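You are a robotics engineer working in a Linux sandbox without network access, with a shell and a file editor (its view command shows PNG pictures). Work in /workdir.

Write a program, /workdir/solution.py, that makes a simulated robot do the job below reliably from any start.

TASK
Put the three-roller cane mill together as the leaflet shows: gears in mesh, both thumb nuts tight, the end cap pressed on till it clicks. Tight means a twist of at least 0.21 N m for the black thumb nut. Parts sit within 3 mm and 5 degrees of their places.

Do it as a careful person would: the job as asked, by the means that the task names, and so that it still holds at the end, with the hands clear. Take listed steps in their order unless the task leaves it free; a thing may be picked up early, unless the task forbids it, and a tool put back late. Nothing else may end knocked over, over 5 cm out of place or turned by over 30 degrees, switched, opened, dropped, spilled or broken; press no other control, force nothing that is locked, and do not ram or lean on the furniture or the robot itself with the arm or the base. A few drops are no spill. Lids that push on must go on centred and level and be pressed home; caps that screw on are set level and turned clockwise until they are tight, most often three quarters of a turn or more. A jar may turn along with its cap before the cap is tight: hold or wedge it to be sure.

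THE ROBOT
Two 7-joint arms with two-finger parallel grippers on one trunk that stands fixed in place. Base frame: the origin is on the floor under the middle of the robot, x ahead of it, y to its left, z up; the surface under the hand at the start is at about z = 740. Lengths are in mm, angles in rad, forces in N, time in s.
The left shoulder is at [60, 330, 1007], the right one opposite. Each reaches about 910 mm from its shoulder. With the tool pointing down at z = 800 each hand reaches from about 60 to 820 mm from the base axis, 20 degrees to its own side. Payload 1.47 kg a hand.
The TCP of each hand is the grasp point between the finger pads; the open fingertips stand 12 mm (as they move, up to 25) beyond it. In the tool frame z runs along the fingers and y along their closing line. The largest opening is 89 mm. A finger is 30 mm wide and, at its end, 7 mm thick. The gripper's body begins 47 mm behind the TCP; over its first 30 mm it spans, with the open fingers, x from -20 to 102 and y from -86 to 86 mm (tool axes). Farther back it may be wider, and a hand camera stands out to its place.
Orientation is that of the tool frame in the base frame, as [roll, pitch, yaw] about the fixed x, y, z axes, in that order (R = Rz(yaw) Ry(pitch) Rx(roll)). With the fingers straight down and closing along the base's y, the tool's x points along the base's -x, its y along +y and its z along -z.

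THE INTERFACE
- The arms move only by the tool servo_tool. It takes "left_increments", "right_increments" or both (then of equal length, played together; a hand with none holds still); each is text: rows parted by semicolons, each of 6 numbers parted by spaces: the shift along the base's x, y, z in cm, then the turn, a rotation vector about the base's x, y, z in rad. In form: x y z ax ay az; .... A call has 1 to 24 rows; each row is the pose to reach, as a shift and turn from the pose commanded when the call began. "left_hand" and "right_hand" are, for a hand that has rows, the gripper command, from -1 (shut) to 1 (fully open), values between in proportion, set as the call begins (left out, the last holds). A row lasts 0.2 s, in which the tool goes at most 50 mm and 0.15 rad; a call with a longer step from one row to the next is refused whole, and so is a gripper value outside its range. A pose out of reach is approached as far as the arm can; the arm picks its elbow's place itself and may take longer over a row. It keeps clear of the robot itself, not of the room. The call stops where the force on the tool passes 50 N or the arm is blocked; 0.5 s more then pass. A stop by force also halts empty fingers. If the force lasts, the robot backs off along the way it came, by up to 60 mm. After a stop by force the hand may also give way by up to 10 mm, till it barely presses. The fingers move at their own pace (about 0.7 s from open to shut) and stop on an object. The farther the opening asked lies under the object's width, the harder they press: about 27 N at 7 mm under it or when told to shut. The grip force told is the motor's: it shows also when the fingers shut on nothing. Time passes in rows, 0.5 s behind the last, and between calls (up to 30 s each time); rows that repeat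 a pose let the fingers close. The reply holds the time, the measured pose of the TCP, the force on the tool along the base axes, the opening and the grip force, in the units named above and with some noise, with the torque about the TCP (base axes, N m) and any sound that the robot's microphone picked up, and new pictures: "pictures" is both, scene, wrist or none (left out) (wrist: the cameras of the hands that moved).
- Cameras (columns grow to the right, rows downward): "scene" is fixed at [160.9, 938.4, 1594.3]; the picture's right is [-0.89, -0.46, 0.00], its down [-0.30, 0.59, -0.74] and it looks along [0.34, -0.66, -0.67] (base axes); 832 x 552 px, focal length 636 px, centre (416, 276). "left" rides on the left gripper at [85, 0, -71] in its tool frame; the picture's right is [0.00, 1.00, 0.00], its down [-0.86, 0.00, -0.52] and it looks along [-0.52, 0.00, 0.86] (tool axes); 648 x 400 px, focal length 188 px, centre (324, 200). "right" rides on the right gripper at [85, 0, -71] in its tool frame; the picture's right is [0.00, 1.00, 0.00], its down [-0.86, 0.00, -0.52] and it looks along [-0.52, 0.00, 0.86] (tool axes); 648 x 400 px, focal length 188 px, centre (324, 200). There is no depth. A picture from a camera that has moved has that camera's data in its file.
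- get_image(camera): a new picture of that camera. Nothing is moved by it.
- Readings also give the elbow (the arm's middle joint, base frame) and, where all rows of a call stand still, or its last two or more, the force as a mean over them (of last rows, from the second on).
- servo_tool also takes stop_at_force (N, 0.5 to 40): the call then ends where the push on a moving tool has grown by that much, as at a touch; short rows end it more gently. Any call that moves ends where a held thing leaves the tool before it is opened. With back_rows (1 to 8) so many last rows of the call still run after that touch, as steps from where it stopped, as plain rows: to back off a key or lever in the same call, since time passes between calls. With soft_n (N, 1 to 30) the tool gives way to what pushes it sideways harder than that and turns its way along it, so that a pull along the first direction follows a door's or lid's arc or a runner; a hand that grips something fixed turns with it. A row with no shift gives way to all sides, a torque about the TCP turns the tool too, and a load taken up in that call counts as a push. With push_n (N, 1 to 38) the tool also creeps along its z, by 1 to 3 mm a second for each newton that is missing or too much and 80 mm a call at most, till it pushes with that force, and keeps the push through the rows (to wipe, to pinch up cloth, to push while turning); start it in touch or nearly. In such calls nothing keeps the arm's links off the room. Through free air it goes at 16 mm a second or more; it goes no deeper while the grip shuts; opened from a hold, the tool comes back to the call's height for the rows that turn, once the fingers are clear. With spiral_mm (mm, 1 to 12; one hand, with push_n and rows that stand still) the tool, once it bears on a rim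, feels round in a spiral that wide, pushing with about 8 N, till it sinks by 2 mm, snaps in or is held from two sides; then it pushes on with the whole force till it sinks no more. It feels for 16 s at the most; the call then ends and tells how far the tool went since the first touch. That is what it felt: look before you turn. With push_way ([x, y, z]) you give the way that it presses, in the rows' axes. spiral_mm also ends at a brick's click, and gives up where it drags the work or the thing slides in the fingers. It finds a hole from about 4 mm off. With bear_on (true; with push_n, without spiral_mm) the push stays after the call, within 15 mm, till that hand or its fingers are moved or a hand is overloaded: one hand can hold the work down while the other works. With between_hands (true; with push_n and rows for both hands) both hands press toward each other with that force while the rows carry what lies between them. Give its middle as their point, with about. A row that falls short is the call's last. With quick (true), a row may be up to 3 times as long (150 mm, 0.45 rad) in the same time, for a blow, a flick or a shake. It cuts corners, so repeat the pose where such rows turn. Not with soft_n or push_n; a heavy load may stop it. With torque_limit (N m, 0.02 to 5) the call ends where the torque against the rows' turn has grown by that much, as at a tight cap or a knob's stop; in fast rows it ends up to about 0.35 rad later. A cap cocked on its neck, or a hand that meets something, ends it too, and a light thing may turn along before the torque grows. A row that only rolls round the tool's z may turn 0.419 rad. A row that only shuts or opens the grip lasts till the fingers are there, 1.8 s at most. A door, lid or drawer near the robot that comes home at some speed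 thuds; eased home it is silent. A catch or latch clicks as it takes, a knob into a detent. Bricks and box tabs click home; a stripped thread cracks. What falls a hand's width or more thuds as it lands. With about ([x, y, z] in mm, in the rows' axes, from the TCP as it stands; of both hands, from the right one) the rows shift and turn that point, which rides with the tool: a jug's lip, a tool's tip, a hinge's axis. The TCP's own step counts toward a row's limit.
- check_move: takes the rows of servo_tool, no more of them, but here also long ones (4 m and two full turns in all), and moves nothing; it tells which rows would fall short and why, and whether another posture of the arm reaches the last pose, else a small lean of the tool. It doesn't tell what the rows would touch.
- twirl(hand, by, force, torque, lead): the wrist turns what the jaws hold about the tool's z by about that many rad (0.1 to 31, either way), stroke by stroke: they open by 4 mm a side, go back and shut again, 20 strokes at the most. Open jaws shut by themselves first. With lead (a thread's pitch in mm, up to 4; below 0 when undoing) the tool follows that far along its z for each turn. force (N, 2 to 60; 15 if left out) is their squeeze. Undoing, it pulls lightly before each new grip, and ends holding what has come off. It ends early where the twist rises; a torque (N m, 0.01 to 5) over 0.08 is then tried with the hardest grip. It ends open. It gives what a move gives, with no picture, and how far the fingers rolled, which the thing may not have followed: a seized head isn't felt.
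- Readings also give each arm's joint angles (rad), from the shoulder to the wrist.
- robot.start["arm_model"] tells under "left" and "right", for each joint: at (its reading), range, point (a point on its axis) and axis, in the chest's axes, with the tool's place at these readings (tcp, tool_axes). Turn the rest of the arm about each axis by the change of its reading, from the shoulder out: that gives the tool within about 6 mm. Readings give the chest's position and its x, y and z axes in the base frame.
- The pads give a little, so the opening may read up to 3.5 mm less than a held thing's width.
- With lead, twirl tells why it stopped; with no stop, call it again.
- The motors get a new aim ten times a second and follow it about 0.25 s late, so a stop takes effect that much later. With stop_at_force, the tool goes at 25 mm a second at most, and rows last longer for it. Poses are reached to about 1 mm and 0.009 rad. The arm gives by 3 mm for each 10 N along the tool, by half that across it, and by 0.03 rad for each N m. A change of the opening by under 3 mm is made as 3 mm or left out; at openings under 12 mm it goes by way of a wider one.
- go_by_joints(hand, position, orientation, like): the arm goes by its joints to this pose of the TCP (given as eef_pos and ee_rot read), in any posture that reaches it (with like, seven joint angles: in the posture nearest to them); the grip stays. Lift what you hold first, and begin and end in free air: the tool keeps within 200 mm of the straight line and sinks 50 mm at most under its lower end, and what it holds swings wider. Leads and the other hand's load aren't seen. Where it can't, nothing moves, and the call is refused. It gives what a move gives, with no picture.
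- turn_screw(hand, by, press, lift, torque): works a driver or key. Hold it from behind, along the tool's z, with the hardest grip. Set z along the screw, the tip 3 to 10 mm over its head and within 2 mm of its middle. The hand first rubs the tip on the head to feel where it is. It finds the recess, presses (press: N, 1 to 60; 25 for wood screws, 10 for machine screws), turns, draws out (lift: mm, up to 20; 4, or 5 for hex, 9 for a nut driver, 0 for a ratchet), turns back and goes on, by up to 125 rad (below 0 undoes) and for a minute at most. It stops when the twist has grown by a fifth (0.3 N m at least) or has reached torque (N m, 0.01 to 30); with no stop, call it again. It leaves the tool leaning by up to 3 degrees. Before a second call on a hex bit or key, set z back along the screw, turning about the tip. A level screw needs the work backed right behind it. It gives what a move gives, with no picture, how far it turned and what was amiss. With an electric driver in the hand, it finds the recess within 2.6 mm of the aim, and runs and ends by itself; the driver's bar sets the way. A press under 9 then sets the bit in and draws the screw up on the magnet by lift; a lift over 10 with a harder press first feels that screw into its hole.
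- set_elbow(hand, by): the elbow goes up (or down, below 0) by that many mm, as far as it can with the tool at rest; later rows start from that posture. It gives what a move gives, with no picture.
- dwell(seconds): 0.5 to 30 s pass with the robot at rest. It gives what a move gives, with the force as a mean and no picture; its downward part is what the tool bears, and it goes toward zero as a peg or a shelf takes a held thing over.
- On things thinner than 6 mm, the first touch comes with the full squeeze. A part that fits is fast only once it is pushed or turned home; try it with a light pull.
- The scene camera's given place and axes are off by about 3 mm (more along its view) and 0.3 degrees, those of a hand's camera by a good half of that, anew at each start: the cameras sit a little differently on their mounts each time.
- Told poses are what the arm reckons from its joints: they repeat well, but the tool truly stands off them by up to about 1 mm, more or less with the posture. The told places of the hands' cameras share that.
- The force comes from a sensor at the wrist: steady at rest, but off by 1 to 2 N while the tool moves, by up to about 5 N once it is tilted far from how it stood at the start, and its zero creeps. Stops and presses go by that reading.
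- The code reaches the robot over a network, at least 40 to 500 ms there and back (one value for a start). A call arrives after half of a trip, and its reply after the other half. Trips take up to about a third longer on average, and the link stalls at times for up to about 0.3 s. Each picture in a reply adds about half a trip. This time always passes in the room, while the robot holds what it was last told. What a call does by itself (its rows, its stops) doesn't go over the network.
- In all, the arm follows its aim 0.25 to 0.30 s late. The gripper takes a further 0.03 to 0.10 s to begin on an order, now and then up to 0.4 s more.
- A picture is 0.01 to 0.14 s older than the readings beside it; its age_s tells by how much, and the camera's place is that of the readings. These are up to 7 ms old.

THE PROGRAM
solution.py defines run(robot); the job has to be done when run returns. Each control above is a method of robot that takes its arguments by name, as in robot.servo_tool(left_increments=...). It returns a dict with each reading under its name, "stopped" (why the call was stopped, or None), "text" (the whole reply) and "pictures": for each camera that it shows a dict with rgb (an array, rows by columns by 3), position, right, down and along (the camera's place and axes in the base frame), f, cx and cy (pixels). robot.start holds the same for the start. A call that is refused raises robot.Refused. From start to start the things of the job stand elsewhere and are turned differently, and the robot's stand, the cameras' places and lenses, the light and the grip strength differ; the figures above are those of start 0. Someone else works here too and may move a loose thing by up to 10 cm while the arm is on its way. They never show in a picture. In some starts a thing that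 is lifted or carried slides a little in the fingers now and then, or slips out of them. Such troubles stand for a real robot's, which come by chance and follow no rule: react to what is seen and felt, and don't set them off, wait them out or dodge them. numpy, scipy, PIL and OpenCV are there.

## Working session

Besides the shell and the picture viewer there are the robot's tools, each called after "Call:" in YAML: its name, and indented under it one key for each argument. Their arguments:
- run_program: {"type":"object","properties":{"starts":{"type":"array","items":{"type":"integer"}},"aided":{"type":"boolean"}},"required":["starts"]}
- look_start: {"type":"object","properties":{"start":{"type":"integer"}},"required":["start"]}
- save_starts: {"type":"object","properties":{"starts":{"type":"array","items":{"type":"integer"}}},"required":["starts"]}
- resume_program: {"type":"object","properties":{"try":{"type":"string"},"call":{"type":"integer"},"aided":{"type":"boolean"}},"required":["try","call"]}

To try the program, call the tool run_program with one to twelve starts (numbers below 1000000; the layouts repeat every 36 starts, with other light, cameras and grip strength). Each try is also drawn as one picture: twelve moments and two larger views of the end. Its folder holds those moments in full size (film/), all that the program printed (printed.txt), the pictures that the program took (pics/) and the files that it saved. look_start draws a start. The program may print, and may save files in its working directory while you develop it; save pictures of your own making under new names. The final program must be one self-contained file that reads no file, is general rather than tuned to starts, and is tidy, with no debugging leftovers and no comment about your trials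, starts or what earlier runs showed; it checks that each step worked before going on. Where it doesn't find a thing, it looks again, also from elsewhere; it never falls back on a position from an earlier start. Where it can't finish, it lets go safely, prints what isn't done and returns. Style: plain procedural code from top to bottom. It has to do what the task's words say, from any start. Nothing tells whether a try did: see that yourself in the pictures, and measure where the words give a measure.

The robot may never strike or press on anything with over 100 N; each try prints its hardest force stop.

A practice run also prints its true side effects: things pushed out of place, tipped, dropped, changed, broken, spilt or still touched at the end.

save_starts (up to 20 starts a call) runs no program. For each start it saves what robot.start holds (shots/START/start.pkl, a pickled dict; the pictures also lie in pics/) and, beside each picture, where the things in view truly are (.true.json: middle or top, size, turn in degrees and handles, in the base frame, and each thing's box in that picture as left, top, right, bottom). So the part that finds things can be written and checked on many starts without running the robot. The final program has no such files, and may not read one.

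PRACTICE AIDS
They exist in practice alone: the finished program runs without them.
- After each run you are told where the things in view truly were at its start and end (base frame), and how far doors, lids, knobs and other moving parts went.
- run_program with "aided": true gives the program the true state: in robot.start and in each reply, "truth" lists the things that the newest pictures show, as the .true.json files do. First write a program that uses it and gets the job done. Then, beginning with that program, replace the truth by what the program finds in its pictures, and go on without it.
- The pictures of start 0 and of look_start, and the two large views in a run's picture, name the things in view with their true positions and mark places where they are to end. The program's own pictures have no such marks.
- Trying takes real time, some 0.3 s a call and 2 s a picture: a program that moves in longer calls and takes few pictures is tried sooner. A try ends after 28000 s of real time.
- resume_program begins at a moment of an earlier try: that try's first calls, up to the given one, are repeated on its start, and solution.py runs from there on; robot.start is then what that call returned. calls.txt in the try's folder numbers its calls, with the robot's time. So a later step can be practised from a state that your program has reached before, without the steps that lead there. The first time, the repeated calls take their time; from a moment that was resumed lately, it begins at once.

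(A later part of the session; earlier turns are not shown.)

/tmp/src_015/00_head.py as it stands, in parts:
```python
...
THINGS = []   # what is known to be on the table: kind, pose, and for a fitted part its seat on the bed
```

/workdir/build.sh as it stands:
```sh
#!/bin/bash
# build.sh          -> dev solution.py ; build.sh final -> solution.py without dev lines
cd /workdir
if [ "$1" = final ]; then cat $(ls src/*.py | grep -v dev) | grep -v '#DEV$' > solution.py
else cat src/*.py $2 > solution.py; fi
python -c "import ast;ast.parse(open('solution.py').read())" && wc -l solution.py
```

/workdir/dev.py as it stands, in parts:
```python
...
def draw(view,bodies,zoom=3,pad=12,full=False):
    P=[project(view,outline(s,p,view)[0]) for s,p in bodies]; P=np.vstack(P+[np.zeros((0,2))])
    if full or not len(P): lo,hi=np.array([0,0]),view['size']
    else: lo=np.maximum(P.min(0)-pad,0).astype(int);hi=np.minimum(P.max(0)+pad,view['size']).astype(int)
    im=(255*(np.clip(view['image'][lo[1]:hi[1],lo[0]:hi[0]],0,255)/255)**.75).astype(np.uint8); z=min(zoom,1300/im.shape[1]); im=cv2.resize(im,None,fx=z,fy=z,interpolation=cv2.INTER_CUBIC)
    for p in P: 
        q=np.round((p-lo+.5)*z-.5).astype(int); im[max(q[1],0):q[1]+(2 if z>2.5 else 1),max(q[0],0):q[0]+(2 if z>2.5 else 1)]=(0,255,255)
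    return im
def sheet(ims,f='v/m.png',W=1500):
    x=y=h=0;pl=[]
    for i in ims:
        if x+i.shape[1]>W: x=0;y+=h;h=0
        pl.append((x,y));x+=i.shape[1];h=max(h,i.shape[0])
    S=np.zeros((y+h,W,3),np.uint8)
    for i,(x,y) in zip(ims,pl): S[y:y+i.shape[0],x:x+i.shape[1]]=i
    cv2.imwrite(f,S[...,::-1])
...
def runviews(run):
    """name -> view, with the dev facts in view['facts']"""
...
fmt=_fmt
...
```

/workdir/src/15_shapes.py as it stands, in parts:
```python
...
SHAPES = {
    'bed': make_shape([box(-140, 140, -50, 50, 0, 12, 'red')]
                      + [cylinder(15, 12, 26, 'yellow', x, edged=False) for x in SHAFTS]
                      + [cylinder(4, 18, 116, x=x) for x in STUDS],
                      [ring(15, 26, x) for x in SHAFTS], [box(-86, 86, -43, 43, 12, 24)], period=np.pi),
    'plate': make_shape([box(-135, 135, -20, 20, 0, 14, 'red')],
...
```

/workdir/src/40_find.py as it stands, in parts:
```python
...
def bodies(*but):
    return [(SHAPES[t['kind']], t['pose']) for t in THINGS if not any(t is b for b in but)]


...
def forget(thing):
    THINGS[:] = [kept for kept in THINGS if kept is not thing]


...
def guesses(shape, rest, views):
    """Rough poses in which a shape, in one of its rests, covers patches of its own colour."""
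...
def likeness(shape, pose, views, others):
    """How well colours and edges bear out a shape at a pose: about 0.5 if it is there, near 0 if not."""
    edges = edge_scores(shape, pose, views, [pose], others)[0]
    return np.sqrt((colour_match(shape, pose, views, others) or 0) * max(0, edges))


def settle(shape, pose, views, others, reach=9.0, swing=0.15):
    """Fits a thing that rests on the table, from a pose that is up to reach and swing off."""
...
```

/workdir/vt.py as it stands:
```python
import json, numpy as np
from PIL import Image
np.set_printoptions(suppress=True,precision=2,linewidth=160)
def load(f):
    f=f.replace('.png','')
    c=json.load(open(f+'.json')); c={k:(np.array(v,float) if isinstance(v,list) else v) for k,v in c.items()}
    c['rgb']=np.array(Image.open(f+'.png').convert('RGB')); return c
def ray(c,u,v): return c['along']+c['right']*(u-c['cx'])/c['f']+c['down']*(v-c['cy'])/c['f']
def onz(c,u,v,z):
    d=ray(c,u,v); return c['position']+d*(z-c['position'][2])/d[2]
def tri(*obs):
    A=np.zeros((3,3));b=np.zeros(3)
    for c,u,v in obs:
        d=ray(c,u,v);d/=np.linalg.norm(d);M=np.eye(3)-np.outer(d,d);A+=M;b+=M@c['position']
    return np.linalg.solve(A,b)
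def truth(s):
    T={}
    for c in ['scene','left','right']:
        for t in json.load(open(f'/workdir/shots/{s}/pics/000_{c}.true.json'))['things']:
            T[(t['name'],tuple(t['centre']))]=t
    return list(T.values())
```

```bash
cd /workdir; cat /tmp/drag.py; cat tplan.py; cat resume.py; cat dev.py
```

```text
def assemble():
    dev_state()
    bed = the_bed()
    def far(by): return max(norm((apply(bed['pose'], [x, 0, 0]) + by - ARMS[builder()]['shoulder'])[:2]) for x in STUDS)
    if far(0) > 700:
        for force in (20, 34):
            S = [b for b in free_slides(bed) if norm(b) < 50]
            by = min(S, key=far); note('DRAG bed', by, bed['pose'], force)
            hand = slide(bed, by, force)
            fit_mill([look_from_above(hand, bed['pose'][:3, 3], 200, None, 60)])
    for kind in ('plate', 'crank', 'pale roller', 'dark roller', 'gear', 'bush'):
        for thing in [t for t in loose() if t['kind'] == kind and ('roller' not in kind or quarter_turns(t['pose']))][:1]:
            try:
                S = [b for b in free_slides(thing) if norm(b) < 50]
                if not S: note('no slides', kind); continue
                by = S[-1]; note('DRAG', kind, by, thing['pose'], best_press(thing, by)[0])
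                if best_press(thing, by)[0] == np.inf: continue
                hand = slide(thing, by, 12)
                find_anew(hand, thing); note('AFTER', THINGS[-1]['kind'], THINGS[-1]['pose'])
            except RuntimeError as e: note('TROUBLE', e); recover()
from dev import *
KIND['wooden roller holder']='rack'
def layout(s):
    st=setup(s); NOW['reading']=st; THINGS.clear()
    for t in true_things(s):
        k=t['kind']; p=t['pose']
        if p is None: 
            sh=SHAPES[k]; p=frame(t['centre'],UP*(t['yaw']+np.pi/2))@frame(turn=LYING)@frame(-sh['middle'])
        THINGS.append(dict(kind=k,pose=p))
    V=[hand_view(h,st['pictures'][h],st) for h in HANDS]
    for k in SHAPES:
        if lacking(k): find(k,V)
    NOW['table']=table_extent(); bed=the_bed(); bed['pose']=nearest(alike(bed['pose'],np.pi),upright(0,0,0,-np.pi/2))
def dry(s):
    out=[]
    for step in STEPS:
        for _ in range(8):
            if not open_seats(step): break
            wanted=dict(open_seats(step)[::-1]); cost,thing=np.inf,None
            for one in sorted(loose(), key=lambda t: quarter_turns(t['pose'])):
                plan = choose_hold(one, wanted[one['kind']], limit=cost) if one['kind'] in wanted else (np.inf,)
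                if plan[0] < cost: cost, hand, hold, thing = *plan, one
            if thing is None:
                k,x=list(wanted.items())[0]; out.append('NO-%s%d'%(k,x)); c=[t for t in loose() if t['kind']==k]
                if c: forget(c[0])
                seat=seats_for(k,x)[0]
            else:
                k=thing['kind']; x=wanted[k]; forget(thing); c,seat=best_seat(hand,hold,k,x,height_map())
                if c==np.inf:
                    p=best_spot(hand,hold,k,height_map())[1]; THINGS.append(dict(kind=k,pose=p)); out.append('(%s %s %.0f)'%(k,hand[0],cost))
                    if _==7: out.append('LOOP')
                    continue
                if cost>5: out.append('%s %s %.0f'%(k,hand[0],cost))
            THINGS.append(dict(kind=k,pose=seat,seat=inv(the_bed()['pose'])@seat))
    return out
if __name__=='__main__':
  for s in map(int,sys.argv[1:]):
    t0=time.time(); layout(s); miss_=[k for k in SHAPES if lacking(k)]; b=the_bed()['pose']
    far=max(norm((apply(b,[x,0,0])-ARMS[builder()]['shoulder'])[:2]) for x in STUDS)
    print(s,fmt(b)[:14],'%.0f'%np.degrees(yaw_of(b)),builder()[0],'far %.0f'%far,'unseen',miss_,' '.join(dry(s)),'%.0fs'%(time.time()-t0),flush=True)
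# resume.py RUN:CALL ... [extra.py]: builds a solution.py that goes on from saved states
import sys,base64,zlib,glob,os,subprocess
B=[]
for a in sys.argv[1:]:
    if ':' in a:
        r,c=a.split(':'); B.append(base64.b64encode(zlib.compress(open(f'runs/{r}/state_{int(c):03d}.pkl','rb').read())).decode())
t=f'''
def restore(robot):
    import base64, zlib
    S = [_pickle.loads(zlib.decompress(base64.b64decode(b))) for b in {B!r}]
    eye = {{h: np.array(robot.start['pictures'][h]['position']) for h in robot.start.get('pictures', {{}}) if h in HANDS}}
    def off(s):
        if 'left_eef_pos' in robot.start: return sum(norm(np.array(s[3][h + '_eef_pos']) - robot.start[h + '_eef_pos']) for h in HANDS)
        return sum(norm((tool_pose(s[3], h) @ s[1][h]['mount'])[:3, 3] - eye[h]) for h in eye)
    k = int(np.argmin([off(s) for s in S])); a, b, c, r = S[k][:4]
    NOW['missed'] = []; THINGS[:] = a; ARMS.update(b); NOW.update(robot=robot, reading=r, calls=c, mode=k); NOW['table'] = table_extent(); NOW.update(S[k][4] if len(S[k]) > 4 else {{}})
    for h in HANDS:
        if 'mount error' in ARMS[h]: ARMS[h]['mount'] = ARMS[h]['mount'] @ ARMS[h].pop('mount error')
    NOW['missed'] = []
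    for t in fitted(): t['seat'][2, 3] = SEAT_HEIGHTS[t['kind']]
def run(robot):
    restore(robot)
    assemble()
'''
for a in sys.argv[1:]:
    if a.endswith('.py'): t+=open(a).read()
    if a == 'upset': t+="NOW['upset'] = True\n"
    if a.isdigit(): t+=f"NOW['upto'] = {a}\n"
open('/tmp/extra.py','w').write(t); subprocess.run(['./build.sh','dev','/tmp/extra.py'])
# offline harness: loads the program's sources
import os
os.environ['OMP_NUM_THREADS']=os.environ['OPENBLAS_NUM_THREADS']='1'
import glob,pickle,json,time,sys
from vt import load,truth
for _f in sorted(glob.glob('/workdir/src/*.py')): exec(compile(open(_f).read(),_f,'exec'))
np.set_printoptions(suppress=True,precision=2,linewidth=170)
KIND={'red mill bed':'bed','pale short roller':'pale roller','dark long roller':'dark roller','brass bush':'bush','yellow gear':'gear','aluminium pillar':'pillar','red bridge plate':'plate','mill crank':'crank','black thumb nut':'nut','green end cap':'cap','wooden rest block':'block'}
def setup(s):
    st=pickle.load(open(f'/workdir/shots/{s}/start.pkl','rb'))
    for h in HANDS: learn_arm(h,st); calibrate(h,st)
    return st
def told(pic): return frame(pic['position'],Rotation.from_matrix(np.c_[pic['right'],pic['down'],pic['along']]).as_matrix())
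def old_view(pic,h,op,tool=None):
    tool=told(pic)@inv(ARMS[h].get('told mount',ARMS[h]['mount'])) if tool is None else tool
    return dict(make_view(pic,tool@ARMS[h]['mount']),tool=tool,hand=[(hand_screen(op),tool)])
def pview(f,op=88.8):
    return old_view(load(f),'left' if 'left' in f.split('/')[-1] else 'right',op)
def draw(view,bodies,zoom=3,pad=12,full=False):
    P=[project(view,outline(s,p,view)[0]) for s,p in bodies]; P=np.vstack(P+[np.zeros((0,2))])
    if full or not len(P): lo,hi=np.array([0,0]),view['size']
    else: lo=np.maximum(P.min(0)-pad,0).astype(int);hi=np.minimum(P.max(0)+pad,view['size']).astype(int)
    im=(255*(np.clip(view['image'][lo[1]:hi[1],lo[0]:hi[0]],0,255)/255)**.75).astype(np.uint8); z=min(zoom,1300/im.shape[1]); im=cv2.resize(im,None,fx=z,fy=z,interpolation=cv2.INTER_CUBIC)
    for p in P: 
        q=np.round((p-lo+.5)*z-.5).astype(int); im[max(q[1],0):q[1]+(2 if z>2.5 else 1),max(q[0],0):q[0]+(2 if z>2.5 else 1)]=(0,255,255)
    return im
def sheet(ims,f='v/m.png',W=1500):
    x=y=h=0;pl=[]
    for i in ims:
        if x+i.shape[1]>W: x=0;y+=h;h=0
        pl.append((x,y));x+=i.shape[1];h=max(h,i.shape[0])
    S=np.zeros((y+h,W,3),np.uint8)
    for i,(x,y) in zip(ims,pl): S[y:y+i.shape[0],x:x+i.shape[1]]=i
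    cv2.imwrite(f,S[...,::-1])
def ortho(view,z=TABLE,res=1.5,x=(150,1000),y=(-450,900)):
    X,Y=np.meshgrid(np.arange(*x,res),np.arange(*y,res),indexing='ij')
    return sample(view['image'],project(view,np.dstack([X,Y,X*0+z])))
def true_things(s,T=None):
    out=[]
    for t in (T or truth(s)):
        k=KIND[t['name']]; c=np.array(t['centre'],float); y=np.radians(t['yaw'])
        if k=='crank': p=upright(*c,y)@frame(turn=(0,np.radians(t['tilt']),0))@frame((-58,0,-31))
        elif t['tilt']>45: p=None
        else: p=upright(c[0],c[1],t['foot_top_z'][0],y)
        out.append(dict(kind=k,pose=p,centre=c,yaw=y,tilt=t['tilt']))
    return out
def runviews(run):
    """name -> view, with the dev facts in view['facts']"""
    d=glob.glob(f'/workdir/runs/{run}*')[0] if not os.path.isdir(f'/workdir/runs/{run}') else f'/workdir/runs/{run}'
    facts=[]
    with open(d+'/views.pkl','rb') as f:
        while True:
            try: facts.append(pickle.load(f))
            except EOFError: break
    pics=[p for p in sorted(glob.glob(d+'/pics/*.png'),key=lambda p:int(p.split('/')[-1].split('_')[0])) if '/000_' not in p and 'scene' not in p]
    out={}
    for a,p in zip(facts,pics[len(pics)-len(facts):]):
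        h=a['hand']; ARMS.setdefault(h,{}).update({'mount':a['mount']@a['error'],'told mount':a['mount']} if 'error' in a else {'mount':a['mount'],'told mount':frame((85,0,-70.6),a['mount'][:3,:3])})
        v=old_view(load(p),h,a['opening'],a.get('tool')); v['name']=a['name']; v['facts']=a; v['file']=p
        if a['held']: v['hand'].append((SHAPES[a['held']['kind']],v['tool']@a['held']['grip']))
        out[int(a['name'].split('_')[0])]=v
    return out
def crop(v,box,z=4,g=.6):
    im=cv2.imread(v['file'])[...,::-1][box[1]:box[3],box[0]:box[2]]
    return cv2.resize((255*(im/255)**g).astype(np.uint8),None,fx=z,fy=z,interpolation=cv2.INTER_CUBIC)
def samp(lines,counts=None):
    if counts is None: counts=[max(2,int(norm(np.diff(l,axis=0),axis=1).sum()/1.0)) for l in lines]
    P,W=zip(*[along_lines([l],norm(np.diff(l,axis=0),axis=1).sum()/n) for l,n in zip(lines,counts)])
    return np.vstack(P),np.vstack(W),counts
def gfit2(build,par,sig,items,rng=(4,3,3,2,2,1.5,1.5,1),zoom=4,show=True):
    """items: (views,pose,psig[,others]); build(D,k)->(solids,lines)"""
    names=list(par); n=len(names)
    x0=np.r_[[par[k] for k in names],np.zeros(6*len(items))]
    s=np.r_[[sig.get(k,sig['*']) for k in names],np.concatenate([i[2] for i in items])]+1e-6; x=x0.copy()
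    def geo(x,k,v,counts=None):
        D=dict(zip(names,x[:n])); so,ex=build(D,k); p=x[n+6*k:n+6*k+6]; T=items[k][1]@frame(p[:3],p[3:])
        if 'cam' in v:
            e=np.array([D.get(v['cam']+a,0)+D.get('c'+a,0) for a in ('x','y','z','rx','ry','rz')])
            T=v['pose']@inv(frame(e[:3],np.radians(e[3:])))@v['back']@T
        eye=apply(inv(T),v['eye']); L=[l for q in so if q['edged'] for l in solid_lines(q,eye)]+ex
        P,W,counts=samp(L,counts); return apply(T,P),W@T[:3,:3].T,counts,so,T
    for r in rng:
        A=[];b=[];ww=[];keep=[]
        for k,it in enumerate(items):
          for v in it[0]:
            P,W,counts,so,T=geo(x,k,v); uv=project(v,P); N=normals(v,P,W)
            ok=~hidden(P,v['eye'],[(dict(solids=so,middle=np.zeros(3),radius=400),T)],-.2)&in_picture(v,uv,6)&~hidden(P,v['eye'],v['hand'][:it[4] if len(it)>4 else 1]+(it[3] if len(it)>3 else []),1)
            d,w=edge_offsets(v,uv,N,r); w=w*ok
            J=np.zeros((len(P),len(x)))
            for j in list(range(n))+list(range(n+6*k,n+6*k+6)):
                if s[j]>1e-5:
                    xx=x.copy(); e=s[j]*.01; xx[j]+=e; J[:,j]=((project(v,geo(xx,k,v,counts)[0])-uv)*N).sum(1)/e
            m=w>0; A.append(J[m]);b.append(d[m]);ww.append(w[m]); keep.append((v,uv[ok],w[ok]))
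        A=np.vstack(A);b=np.concatenate(b);w=np.concatenate(ww)/4
        H=A.T@(A*w[:,None])+np.diag(1/s**2); x=x+np.linalg.solve(H,A.T@(w*b)+(x0-x)/s**2)
    sd=np.sqrt(np.diag(inv(H)))
    print(' '.join(f'{k}={x[j]:.2f}({sd[j]:.2f})' for j,k in enumerate(names)),'rms',np.sqrt((w*b*b).sum()/w.sum()).round(2))
    if show:
        for k in range(len(items)): print('  ',k,x[n+6*k:n+6*k+3].round(2),np.degrees(x[n+6*k+3:n+6*k+6]).round(2))
    ims=[]
    for v,uv,w in keep:
        if not len(uv): continue
        lo=np.maximum(uv.min(0)-10,0).astype(int);hi=np.minimum(uv.max(0)+10,v['size']).astype(int)
        z=min(zoom,740/(hi-lo)[0]); im=crop(v,(*lo,*hi),z,.7)
        for p,q in zip(uv[::2],w[::2]): cv2.circle(im,tuple(np.round((p-lo+.5)*z-.5).astype(int)),1,(0,255,255) if q>.3 else (255,0,255),-1)
        ims.append(im)
    return ims
fmt=_fmt
if os.path.exists('/workdir/v/m.png'): os.remove('/workdir/v/m.png')
NOW['missed']=[]
```

```bash
cd /workdir; ./build.sh dev /tmp/drag.py
```

```text
1759 solution.py
```

Call:
run_program:
  starts: [11,26,1,14]
  aided: true

```text
start 11: the program ran to its end; ended at 140 s after 40 calls; force stops 0; side effects: none; picture: runs/019_start11/film.png
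truly, at the start (base frame, mm): red mill bed middle [507.0, 126.0, 798.0], turned -90.0 degrees; pale short roller middle [494.0, 547.0, 799.0], turned -177.0 degrees; brass bush middle [757.0, 337.0, 751.0], turned 132.0 degrees; yellow gear middle [635.0, -43.0, 746.0], turned -157.0 degrees; dark long roller middle [469.0, 476.0, 810.0], turned 142.0 degrees; brass bush middle [748.0, 468.0, 751.0], turned 94.0 degrees; yellow gear middle [538.0, -201.0, 746.0], turned -66.0 degrees; pale short roller middle [645.0, 633.0, 763.0], turned 177.0 degrees; brass bush middle [729.0, 403.0, 751.0], turned 29.0 degrees; yellow gear middle [366.0, -70.0, 746.0], turned 120.0 degrees; aluminium pillar middle [548.0, 357.0, 777.0], turned 129.0 degrees; aluminium pillar middle [712.0, 266.0, 777.0], turned 11.0 degrees; red bridge plate middle [415.0, 150.0, 747.0], turned -90.0 degrees; mill crank middle [344.0, 76.0, 767.0], turned -85.0 degrees; black thumb nut middle [626.0, 267.0, 747.0], turned -124.0 degrees; black thumb nut middle [818.0, -228.0, 747.0], turned 78.0 degrees
truly, at the end (base frame, mm): red mill bed middle [507.0, 126.0, 798.0], turned -90.0 degrees; pale short roller middle [494.0, 547.0, 799.0], turned -177.0 degrees; brass bush middle [757.0, 337.0, 751.0], turned 132.0 degrees; yellow gear middle [635.0, -43.0, 746.0], turned -157.0 degrees; dark long roller middle [469.0, 476.0, 810.0], turned 142.0 degrees; brass bush middle [748.0, 468.0, 751.0], turned 94.0 degrees; yellow gear middle [495.0, -183.0, 746.0], turned -66.0 degrees; pale short roller middle [659.0, 608.0, 763.0], turned 177.0 degrees; brass bush middle [729.0, 403.0, 751.0], turned 29.0 degrees; yellow gear middle [366.0, -70.0, 746.0], turned 120.0 degrees; aluminium pillar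 middle [548.0, 357.0, 777.0], turned 129.0 degrees; aluminium pillar middle [712.0, 266.0, 777.0], turned 11.0 degrees; red bridge plate middle [417.0, 106.0, 747.0], turned -90.0 degrees; mill crank middle [363.0, 35.0, 767.0], turned -85.0 degrees; black thumb nut middle [626.0, 267.0, 747.0], turned -124.0 degrees; black thumb nut middle [818.0, -228.0, 747.0], turned 78.0 degrees

start 26: the program ran to its end; ended at 140 s after 38 calls; force stops 1, the hardest at 50 N; side effects: none; picture: runs/019_start26/film.png
truly, at the start (base frame, mm): red mill bed middle [609.0, 273.0, 798.0], turned -78.0 degrees; pale short roller middle [578.0, 715.0, 799.0], turned -125.0 degrees; brass bush middle [391.0, 367.0, 751.0], turned 37.0 degrees; yellow gear middle [434.0, 28.0, 746.0], turned -124.0 degrees; dark long roller middle [773.0, 669.0, 763.0], turned 98.0 degrees; brass bush middle [471.0, 290.0, 751.0], turned 11.0 degrees; yellow gear middle [815.0, -116.0, 746.0], turned 49.0 degrees; pale short roller middle [514.0, 483.0, 799.0], turned 76.0 degrees; brass bush middle [474.0, 610.0, 751.0], turned 44.0 degrees; yellow gear middle [625.0, -99.0, 746.0], turned -150.0 degrees; aluminium pillar middle [522.0, 554.0, 777.0], turned 44.0 degrees; aluminium pillar middle [596.0, 514.0, 777.0], turned 0.0 degrees; red bridge plate middle [741.0, 284.0, 747.0], turned 97.0 degrees; mill crank middle [444.0, 135.0, 767.0], turned -9.0 degrees; black thumb nut middle [556.0, -8.0, 747.0], turned -119.0 degrees; black thumb nut middle [607.0, 67.0, 747.0], turned -7.0 degrees
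truly, at the end (base frame, mm): red mill bed middle [609.0, 273.0, 798.0], turned -78.0 degrees; brass bush middle [433.0, 349.0, 751.0], turned 37.0 degrees; yellow gear middle [476.0, 10.0, 746.0], turned -124.0 degrees; dark long roller middle [802.0, 672.0, 763.0], turned -83.0 degrees; brass bush middle [471.0, 290.0, 751.0], turned 11.0 degrees; yellow gear middle [815.0, -116.0, 746.0], turned 49.0 degrees; pale short roller middle [514.0, 483.0, 799.0], turned 76.0 degrees; brass bush middle [474.0, 610.0, 751.0], turned 44.0 degrees; yellow gear middle [625.0, -99.0, 746.0], turned -150.0 degrees; aluminium pillar middle [596.0, 514.0, 777.0], turned 0.0 degrees; red bridge plate middle [760.0, 242.0, 747.0], turned 99.0 degrees; mill crank middle [444.0, 135.0, 767.0], turned -9.0 degrees; black thumb nut middle [556.0, -8.0, 747.0], turned -119.0 degrees; black thumb nut middle [607.0, 67.0, 747.0], turned -7.0 degrees; green end cap middle [763.0, 83.0, 748.0], turned 100.0 degrees; wooden roller holder middle [672.0, 571.0, 749.0], turned -84.0 degrees

start 1: the program ran to its end; ended at 203 s after 56 calls; force stops 1, the hardest at 50 N; side effects: none; picture: runs/019_start1/film.png
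truly, at the start (base frame, mm): red mill bed middle [617.0, 52.0, 798.0], turned -7.0 degrees; pale short roller middle [762.0, 422.0, 799.0], turned -83.0 degrees; brass bush middle [429.0, 478.0, 751.0], turned 146.0 degrees; yellow gear middle [527.0, -239.0, 746.0], turned 17.0 degrees; dark long roller middle [402.0, 314.0, 810.0], turned -85.0 degrees; brass bush middle [383.0, 64.0, 751.0], turned 23.0 degrees; yellow gear middle [657.0, -174.0, 746.0], turned -3.0 degrees; pale short roller middle [551.0, 467.0, 799.0], turned -144.0 degrees; brass bush middle [503.0, 347.0, 751.0], turned 157.0 degrees; yellow gear middle [409.0, -164.0, 746.0], turned -102.0 degrees; aluminium pillar middle [401.0, 553.0, 777.0], turned 7.0 degrees; aluminium pillar middle [588.0, 603.0, 777.0], turned 32.0 degrees; red bridge plate middle [576.0, 210.0, 747.0], turned -173.0 degrees; mill crank middle [540.0, -114.0, 767.0], turned -92.0 degrees; black thumb nut middle [629.0, -345.0, 747.0], turned -180.0 degrees; black thumb nut middle [735.0, -271.0, 747.0], turned -6.0 degrees
truly, at the end (base frame, mm): red mill bed middle [616.0, 51.0, 798.0], turned -7.0 degrees; pale short roller middle [762.0, 422.0, 799.0], turned -83.0 degrees; brass bush middle [429.0, 478.0, 751.0], turned 146.0 degrees; yellow gear middle [527.0, -239.0, 746.0], turned 17.0 degrees; dark long roller middle [402.0, 314.0, 810.0], turned -85.0 degrees; brass bush middle [383.0, 64.0, 751.0], turned 23.0 degrees; yellow gear middle [698.0, -191.0, 746.0], turned -3.0 degrees; pale short roller middle [551.0, 467.0, 799.0], turned -144.0 degrees; brass bush middle [546.0, 330.0, 751.0], turned 158.0 degrees; yellow gear middle [409.0, -164.0, 746.0], turned -102.0 degrees; aluminium pillar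 middle [401.0, 553.0, 777.0], turned 7.0 degrees; aluminium pillar middle [588.0, 603.0, 777.0], turned 32.0 degrees; red bridge plate middle [620.0, 192.0, 747.0], turned -173.0 degrees; mill crank middle [582.0, -132.0, 767.0], turned -90.0 degrees; black thumb nut middle [629.0, -345.0, 747.0], turned -180.0 degrees; black thumb nut middle [735.0, -271.0, 747.0], turned -6.0 degrees

start 14: the program ran to its end; ended at 212 s after 57 calls; force stops 1, the hardest at 50 N; side effects: none; picture: runs/019_start14/film.png
truly, at the start (base frame, mm): red mill bed middle [698.0, 256.0, 798.0], turned 5.0 degrees; pale short roller middle [786.0, 657.0, 763.0], turned 165.0 degrees; brass bush middle [606.0, 415.0, 751.0], turned 41.0 degrees; yellow gear middle [489.0, 16.0, 746.0], turned -162.0 degrees; dark long roller middle [572.0, 633.0, 810.0], turned 4.0 degrees; brass bush middle [448.0, 411.0, 751.0], turned -31.0 degrees; yellow gear middle [624.0, -44.0, 746.0], turned -53.0 degrees; pale short roller middle [587.0, 498.0, 799.0], turned -120.0 degrees; brass bush middle [431.0, 281.0, 751.0], turned 84.0 degrees; yellow gear middle [665.0, -231.0, 746.0], turned 46.0 degrees; aluminium pillar middle [639.0, 152.0, 777.0], turned 48.0 degrees; aluminium pillar middle [493.0, 529.0, 777.0], turned -178.0 degrees; red bridge plate middle [502.0, 226.0, 747.0], turned -86.0 degrees; mill crank middle [528.0, -118.0, 771.0], turned -91.0 degrees; black thumb nut middle [581.0, 82.0, 747.0], turned -18.0 degrees; black thumb nut middle [758.0, 151.0, 747.0], turned 65.0 degrees
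truly, at the end (base frame, mm): red mill bed middle [698.0, 256.0, 798.0], turned 5.0 degrees; pale short roller middle [799.0, 651.0, 763.0], turned 153.0 degrees; brass bush middle [606.0, 415.0, 751.0], turned 41.0 degrees; yellow gear middle [489.0, 16.0, 746.0], turned -162.0 degrees; dark long roller middle [572.0, 633.0, 810.0], turned 4.0 degrees; brass bush middle [488.0, 367.0, 751.0], turned -31.0 degrees; yellow gear middle [624.0, -44.0, 746.0], turned -53.0 degrees; pale short roller middle [587.0, 498.0, 799.0], turned -120.0 degrees; brass bush middle [431.0, 281.0, 751.0], turned 84.0 degrees; yellow gear middle [624.0, -214.0, 746.0], turned 46.0 degrees; aluminium pillar middle [639.0, 152.0, 777.0], turned 48.0 degrees; aluminium pillar middle [493.0, 529.0, 777.0], turned -178.0 degrees; red bridge plate middle [521.0, 187.0, 747.0], turned -86.0 degrees; mill crank middle [569.0, -138.0, 767.0], turned -89.0 degrees; black thumb nut middle [581.0, 82.0, 747.0], turned -18.0 degrees; black thumb nut middle [758.0, 151.0, 747.0], turned 65.0 degrees
```

```bash
cd /workdir; for s in 11 26 1 14; do echo == $s; ./lg 019_start$s/ 'DRAG|AFTER|TROUBLE|no slides|stopped|TOUCH|mill' 230 2>/dev/null || grep -E 'DRAG|AFTER|TROUBLE|no slides|stopped|mill' runs/019_start$s/log.txt | cut -c1-260; done
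```

```text
== 11
== 26
== 1
== 14
```

```bash
cd /workdir; for s in 11 26 1 14; do echo == $s; grep -E 'DRAG|AFTER|TROUBLE|no slides|stopped|mill' runs/019_start$s/log.txt | sed 's/ q \[[^]]*\]//; s/, /,/g' | cut -c1-230; done
```

```text
== 11
  39.8 #13 DRAG plate [-0.0,-45.0,0.0] <414.9 149.7 738.4|0.0 0.0 90.3> 0.01
  69.2 #16   follow left 12 <415.0 149.3 777.6|179.8 -0.0 -75.1> err [0.11,-0.38,10.75] F [-0.1,-0.1,0.6] op 0.00 23.60 stopped in row 10 (left hand): the force on the tool changed by as much as was asked; the commanded pose now l
  77.2 #20 AFTER plate <417.2 107.2 739.4|0.0 0.0 90.4>
  77.2 #20 DRAG crank [17.22,-41.57,0.0] <338.8 136.7 740.1|-0.0 4.4 -84.6> 0.01
  85.3 #22   follow left 12 <344.9 74.4 778.8|179.9 -0.4 -45.2> err [0.24,0.27,10.23] F [-0.3,0.1,0.8] op 0.00 21.50 stopped in row 10 (left hand): the force on the tool changed by as much as was asked; the commanded pose now lies
  93.1 #26 AFTER crank <358.3 95.2 741.6|0.0 4.7 -84.9>
  93.1 #26 DRAG pale roller [31.82,-31.82,0.0] <640.3 574.5 759.7|-0.7 88.2 87.1> 0.03
 110.0 #29   follow left 12 <642.6 619.9 808.8|-180.0 -0.0 14.8> err [0.56,0.24,10.42] F [-0.4,-0.2,0.4] op 0.00 21.10 stopped in row 11 (left hand): the force on the tool changed by as much as was asked; the commanded pose now li
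 118.2 #33 AFTER pale roller <655.7 548.6 767.7|-179.6 89.4 -92.2>
 118.2 #33 DRAG gear [-41.57,17.22,0.0] <539.3 -200.9 739.7|0.0 0.0 23.2> 0.02
 131.7 #36   follow right 12 <539.4 -201.2 776.3|179.9 0.1 15.3> err [0.06,-0.27,10.23] F [-0.1,0.1,0.3] op 0.00 22.80 stopped in row 11 (right hand): the force on the tool changed by as much as was asked; the commanded pose now l
 139.8 #40 AFTER gear <495.6 -183.0 739.9|0.0 0.0 24.6>
 139.8 #40 DRAG bush [41.57,-17.22,0.0] <756.7 338.4 740.2|0.0 0.0 0.0> inf
== 26
  40.1 #13 DRAG plate [17.22,-41.57,0.0] <739.4 283.2 739.7|0.0 0.0 97.1> 0.03
  71.7 #15   follow left 12 <738.8 282.9 777.3|180.0 -0.1 -60.1> err [-0.63,-0.3,9.18] F [-0.3,-0.1,0.4] op 0.00 22.70 stopped in row 11 (left hand): the force on the tool changed by as much as was asked; the commanded pose now li
  82.1 #19 AFTER plate <759.5 242.4 739.1|0.0 0.0 98.8>
  82.1 #19 DRAG dark roller [41.57,-17.22,0.0] <700.5 658.3 763.3|-0.8 89.9 7.0> 4.19
  93.0 #21   follow left 12 <736.3 659.6 812.8|-179.9 -28.5 30.1> err [0.24,0.5,8.11] F [-0.4,-0.5,0.7] op 0.00 21.50 stopped in row 12 (left hand): the force on the tool changed by as much as was asked; the commanded pose now lie
  96.7 #22   follow left 16 <766.5 647.4 807.9|-179.7 -28.6 30.0> err [-11.37,5.02,-4.9] F [-0.2,0.1,-0.1] op 0.00 0.00 stopped in row 16 (left hand): the force on the tool passed its limit at 50 N (the readings are from after the
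 102.0 #25 AFTER dark roller <730.2 662.7 766.8|179.6 88.7 -173.7>
 102.0 #25 DRAG gear [41.57,-17.22,0.0] <433.7 27.7 739.7|0.0 0.0 -35.8> 0.01
 114.6 #28   follow left 12 <433.8 26.8 775.7|179.9 0.1 -45.1> err [0.14,-0.86,9.56] F [-0.3,0.1,0.8] op 0.00 21.60 stopped in row 11 (left hand): the force on the tool changed by as much as was asked; the commanded pose now lies 
 122.9 #32 AFTER gear <475.9 10.8 739.6|0.0 0.0 -34.2>
 122.9 #32 DRAG bush [41.57,-17.22,0.0] <389.9 367.2 740.5|0.0 0.0 0.0> 0.14
 132.0 #34   follow left 12 <389.8 366.7 785.8|-179.9 -0.0 -0.2> err [-0.1,-0.47,8.84] F [-0.2,0.6,1.1] op 0.00 21.80 stopped in row 11 (left hand): the force on the tool changed by as much as was asked; the commanded pose now lie
 140.0 #38 AFTER bush <432.7 349.6 740.3|0.0 0.0 0.0>
== 1
  42.1 #13 DRAG bed [-41.57,17.22,0.0] <615.5 50.2 740.3|0.0 0.0 -7.3> 20
  75.6 #17   follow right 12 <615.4 50.5 792.1|179.9 0.2 30.3> err [-0.13,0.26,11.33] F [0.1,0.0,0.7] op 0.00 22.90 stopped in row 11 (right hand): the force on the tool changed by as much as was asked; the commanded pose now lies
  84.0 #21 mill <572.5 65.9 739.8|0.0 0.0 -6.5> moved [-1.49,-1.52,-0.52] share 0.18 edges 0.15
  84.0 #21 mill <567.4 57.9 740.1|0.0 0.0 -6.5> moved [-6.55,-9.57,-0.24] share 0.51 edges 0.41
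  84.0 #21 DRAG bed [-17.22,41.57,0.0] <567.4 57.9 740.1|0.0 0.0 -6.5> 34
  91.4 #23   follow right 12 <567.5 58.2 791.9|179.9 0.1 45.0> err [0.1,0.31,11.37] F [0.2,0.0,0.8] op 0.00 21.50 stopped in row 10 (right hand): the force on the tool changed by as much as was asked; the commanded pose now lies o
  95.4 #24   follow right 16 <567.3 78.8 792.1|178.5 0.5 44.5> err [17.02,-20.97,0.2] F [-0.1,0.2,0.5] op 0.00 21.50 stopped in row 16 (right hand): the force on the tool passed its limit at 50 N (the readings are from after the s
 100.3 #27 mill <546.6 95.1 740.1|0.0 0.0 -6.4> moved [-3.56,-4.37,-0.04] share 0.11 edges 0.05
 100.3 #27 mill <545.9 87.9 740.0|0.0 0.0 -5.7> moved [-4.26,-11.59,-0.15] share 0.12 edges 0.10
 100.3 #27 mill <615.3 52.1 740.2|0.0 0.0 -6.7> moved [65.11,-47.41,0.11] share 0.80 edges 0.76
 100.3 #27 DRAG plate [41.57,-17.22,0.0] <575.6 209.1 739.6|0.0 0.0 6.5> 0.02
 120.8 #31   follow left 12 <575.6 209.3 778.2|-179.8 -0.0 -15.0> err [-0.04,0.16,10.19] F [-0.2,0.0,0.2] op 0.00 22.90 stopped in row 11 (left hand): the force on the tool changed by as much as was asked; the commanded pose now l
 129.5 #35 AFTER plate <718.0 203.4 739.3|0.0 0.0 6.5>
 129.5 #35 DRAG crank [41.57,-17.22,0.0] <541.1 -54.5 739.9|0.0 5.6 -92.0> 0.06
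 140.3 #37   follow left 12 <538.9 -118.0 779.2|179.7 0.2 -59.9> err [0.0,-0.48,11.74] F [-0.5,-0.2,0.7] op 0.00 21.00 stopped in row 10 (left hand): the force on the tool changed by as much as was asked; the commanded pose now li
 149.4 #41 AFTER crank <580.6 -72.1 741.0|0.0 5.3 -89.8>
 149.4 #41 DRAG gear [41.57,-17.22,0.0] <656.0 -174.2 739.8|0.0 0.0 -2.4> 0.03
 171.5 #45   follow right 12 <656.0 -173.8 775.9|-179.9 -0.0 14.8> err [0.01,0.43,9.65] F [-0.2,-0.2,0.7] op 0.00 20.80 stopped in row 11 (right hand): the force on the tool changed by as much as was asked; the commanded pose now 
 179.8 #49 AFTER gear <697.7 -190.1 739.8|0.0 0.0 -2.5>
 179.8 #49 DRAG bush [41.57,-17.22,0.0] <502.1 345.7 740.2|0.0 0.0 0.0> 0.02
 194.3 #52   follow left 12 <502.3 345.6 786.2|-179.9 0.1 -0.1> err [0.22,-0.07,9.54] F [-0.1,-0.3,0.3] op 0.00 21.90 stopped in row 11 (left hand): the force on the tool changed by as much as was asked; the commanded pose now lie
 203.0 #56 AFTER bush <545.1 329.8 740.0|0.0 0.0 0.0>
== 14
  41.2 #13 DRAG bed [-31.82,31.82,0.0] <700.2 256.3 740.7|0.0 0.0 -174.7> 20
  70.8 #15   follow left 13 <700.6 255.8 793.7|180.0 0.1 -60.2> err [0.43,-0.51,12.53] F [-0.1,0.3,0.4] op 0.00 23.20 stopped in row 11 (left hand): the force on the tool changed by as much as was asked; the commanded pose now lie
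  80.4 #19 mill <666.3 284.2 739.9|0.0 0.0 -174.9> moved [-2.07,-3.92,-0.84] share 0.14 edges 0.02
  80.4 #19 mill <685.2 268.6 740.0|0.0 0.0 -170.3> moved [16.86,-19.51,-0.76] share 0.16 edges 0.11
  80.4 #19 mill <698.9 256.3 740.8|0.0 0.0 -174.9> moved [30.6,-31.86,0.04] share 0.73 edges 0.70
  80.4 #19 DRAG bed [-31.82,31.82,0.0] <698.9 256.3 740.8|0.0 0.0 -174.9> 34
  89.8 #21   follow left 12 <699.1 256.4 793.8|179.9 -0.1 -15.1> err [0.16,0.13,12.59] F [-0.1,0.3,0.2] op 0.00 20.90 stopped in row 10 (left hand): the force on the tool changed by as much as was asked; the commanded pose now lie
  94.9 #23   follow left 4 <673.5 283.9 788.8|179.5 -1.8 -15.2> err [-10.2,9.8,-34.5] F [-0.8,0.4,2.2] op 0.00 20.10 stopped in row 3 (left hand): the force on the tool passed its limit at 50 N (the readings are from after the sto
  98.2 #25 mill <666.8 283.7 740.0|0.0 0.0 -175.7> moved [-0.34,-4.41,-0.76] share 0.15 edges 0.03
  98.2 #25 mill <685.7 269.2 740.0|0.0 0.0 -170.0> moved [18.55,-18.89,-0.83] share 0.16 edges 0.11
  98.2 #25 mill <699.2 256.5 740.8|0.0 0.0 -174.9> moved [32.11,-31.63,0.02] share 0.74 edges 0.70
  98.2 #25 DRAG plate [17.22,-41.57,0.0] <503.3 225.9 738.5|0.0 0.0 94.1> 0.51
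 114.0 #28   follow left 12 <503.6 225.2 779.3|180.0 0.3 -135.2> err [0.29,-0.72,12.42] F [0.0,0.1,0.2] op 0.00 18.70 stopped in row 10 (left hand): the force on the tool changed by as much as was asked; the commanded pose now lie
 127.5 #33 AFTER plate <522.0 186.5 741.0|0.0 0.0 94.1>
 127.5 #33 DRAG crank [41.57,-17.22,0.0] <529.9 -60.0 738.2|-0.0 1.0 -90.9> 0.07
 137.9 #35   follow left 12 <529.3 -122.5 783.8|-179.9 0.1 -60.1> err [0.41,-0.3,14.43] F [0.1,0.1,0.3] op 0.00 18.60 stopped in row 9 (left hand): the force on the tool changed by as much as was asked; the commanded pose now lies
 146.8 #39 AFTER crank <568.9 -77.7 743.4|0.0 6.8 -88.0>
 146.8 #39 DRAG pale roller [41.57,-17.22,0.0] <774.0 598.5 762.7|7.9 90.0 87.2> 4.16
 165.0 #42   follow left 12 <771.7 640.2 814.2|-179.9 -28.4 15.1> err [-0.33,0.01,10.3] F [0.2,0.5,0.8] op 0.00 21.50 stopped in row 11 (left hand): the force on the tool changed by as much as was asked; the commanded pose now lie
 174.1 #46 AFTER pale roller <772.2 599.8 763.3|0.0 89.9 62.6>
 174.1 #46 DRAG gear [-41.57,17.22,0.0] <666.2 -231.9 739.8|0.0 0.0 -43.5> 0.03
 188.4 #49   follow right 12 <667.0 -232.0 776.2|180.0 -0.0 0.2> err [0.76,-0.11,9.96] F [-0.1,-0.1,0.9] op 0.00 21.90 stopped in row 11 (right hand): the force on the tool changed by as much as was asked; the commanded pose now l
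 196.4 #53 AFTER gear <623.8 -213.8 739.9|0.0 0.0 -43.7>
 196.4 #53 DRAG bush [41.57,-17.22,0.0] <448.6 410.9 739.0|0.0 0.0 0.0> 0.01
 209.9 #56 TROUBLE the fingers missed the bush
```

```bash
cd /workdir; grep -E 'find' runs/019_start1/log.txt | sed 's/, /,/g' | cut -c1-230 | tail -6; cat > /tmp/a.py <<'E'
from dev import *
V=runviews('019_start1'); v=V[35]; THINGS[:]=v['facts']['things']
pl=[t for t in THINGS if t['kind']=='plate'][0]; print(fmt(pl['pose']))
im=draw(v,[(SHAPES['plate'],pl['pose'])],2,full=True); sheet([im])
forget(pl); print([fmt(p) for p in guesses(SHAPES['plate'],np.eye(4),[v])])
p=settle(SHAPES['plate'],pl['pose'],[v],bodies()); print(fmt(p),likeness(SHAPES['plate'],p,[v],bodies()))
E
PYTHONPATH=. python /tmp/a.py; for r in 017_start4 017_start6 017_start9; do grep ' mill ' runs/$r/log.txt | awk '{print $NF}' | sort -n | tr '\n' ' '; echo; done
```

```text
  42.1 #13 find cap [((0.77),[472.0,-307.0,740.0],0)]
  42.1 #13 find pillar [((0.64),[403.0,553.0,740.0],0),((0.5),[588.0,601.0,740.0],0),((0.33),[915.0,-139.0,740.0],0),((0.26),[299.0,806.0,752.0],1),((0.23),[336.0,806.0,752.0],1)]
 129.5 #35 find plate [((0.71),[718.0,203.0,739.0],0),((0.65),[631.0,194.0,739.0],0),((0.54),[548.0,184.0,739.0],0),((0.36),[449.0,173.0,740.0],0)]
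 149.4 #41 find crank [((0.68),[581.0,-72.0,741.0],0),((0.67),[581.0,-73.0,741.0],0),((0.49),[582.0,-204.0,742.0],0),((0.49),[582.0,-203.0,742.0],0),((0.41),[582.0,-123.0,740.0],0)]
 179.8 #49 find gear [((0.7),[698.0,-190.0,740.0],0),((0.21),[722.0,-196.0,740.0],0)]
 203.0 #56 find bush [((0.81),[545.0,330.0,740.0],0)]
0.43 0.43 0.53 0.54 0.54 0.54 0.54 0.55 0.55 0.55 0.55 0.55 0.56 0.56 0.56 0.56 0.56 0.57 0.57 0.58 0.58 0.58 0.58 0.59 0.59 0.60 0.61 0.61 0.62 0.63 0.63 0.64 0.64 0.64 0.64 0.64 0.67 0.68 
0.48 0.48 0.58 0.59 0.59 0.60 0.60 0.60 0.60 0.61 0.61 0.61 0.62 0.62 0.62 0.62 0.63 0.63 0.63 0.63 0.64 0.64 0.64 0.65 0.65 0.66 0.66 0.66 0.67 0.67 0.69 0.69 0.69 0.69 0.71 0.71 
0.44 0.44 0.51 0.55 0.56 0.56 0.57 0.57 0.57 0.58 0.59 0.59 0.60 0.60 0.60 0.61 0.61 0.61 0.61 0.62 0.62 0.63 0.63 0.63 0.63 0.63 0.64 0.64 0.64 0.65 0.65 0.65 0.65 0.65 0.66 0.66 0.66 0.66 0.68 0.68 0.68 0.69 Traceback (most recent call last):
  File "/tmp/a.py", line 1, in <module>
    from dev import *
  File "/workdir/dev.py", line 6, in <module>
    for _f in sorted(glob.glob('/workdir/src/*.py')): exec(compile(open(_f).read(),_f,'exec'))
                                                      ~~~~^^^^^^^^^^^^^^^^^^^^^^^^^^^^^^^^^^^^
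  File "/workdir/src/00_head.py", line 6, in <module>
    import cv2
ModuleNotFoundError: No module named 'cv2'
```

View /workdir/v/m.png

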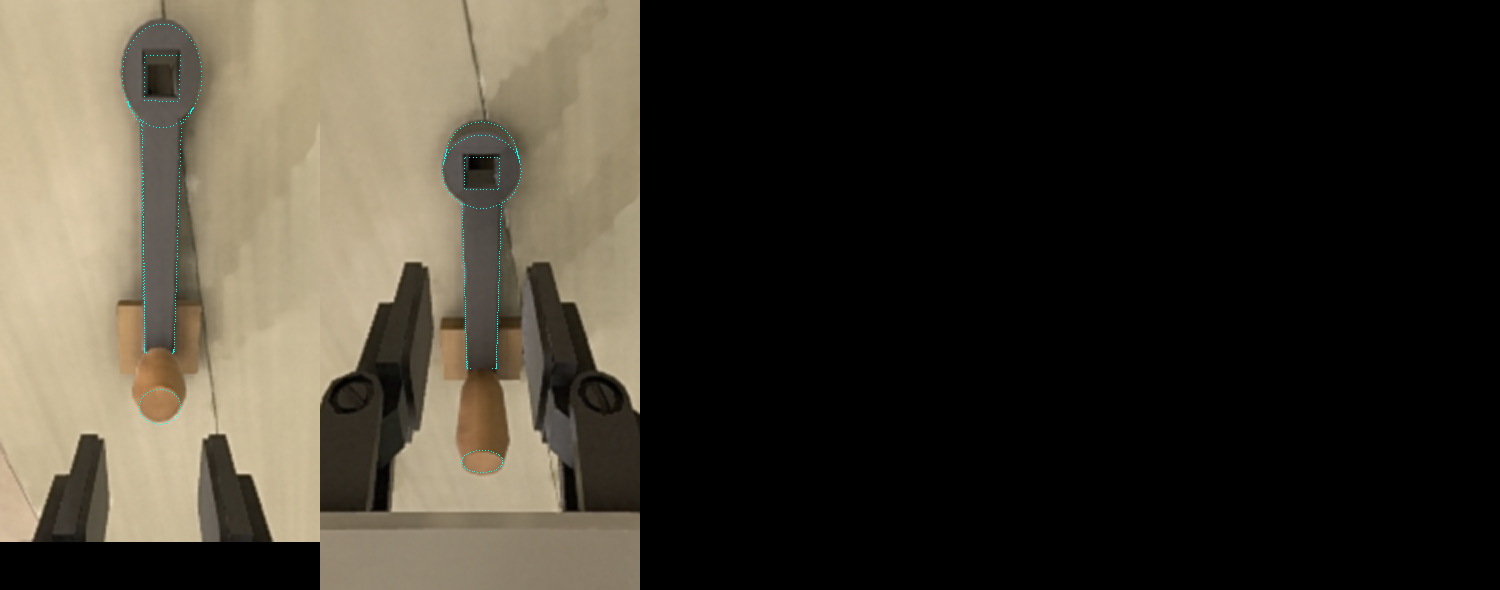

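```bash
cd /workdir; echo $PYTHONPATH; cat > py <<'E'
#!/bin/bash
cd /workdir; PYTHONPATH=.:$PYTHONPATH python "$@"
E
chmod +x py; ./py /tmp/a.py
```

```text
<617.2 191.9 739.6|0.0 0.0 6.5>
['<541.0 189.0 740.0|0.0 0.0 0.0>', '<634.0 201.0 740.0|0.0 0.0 15.0>', '<445.0 183.0 740.0|0.0 0.0 0.0>', '<727.0 219.0 740.0|0.0 0.0 15.0>']
<619.5 192.2 739.4|0.0 0.0 6.5> 0.8205637049250925
```

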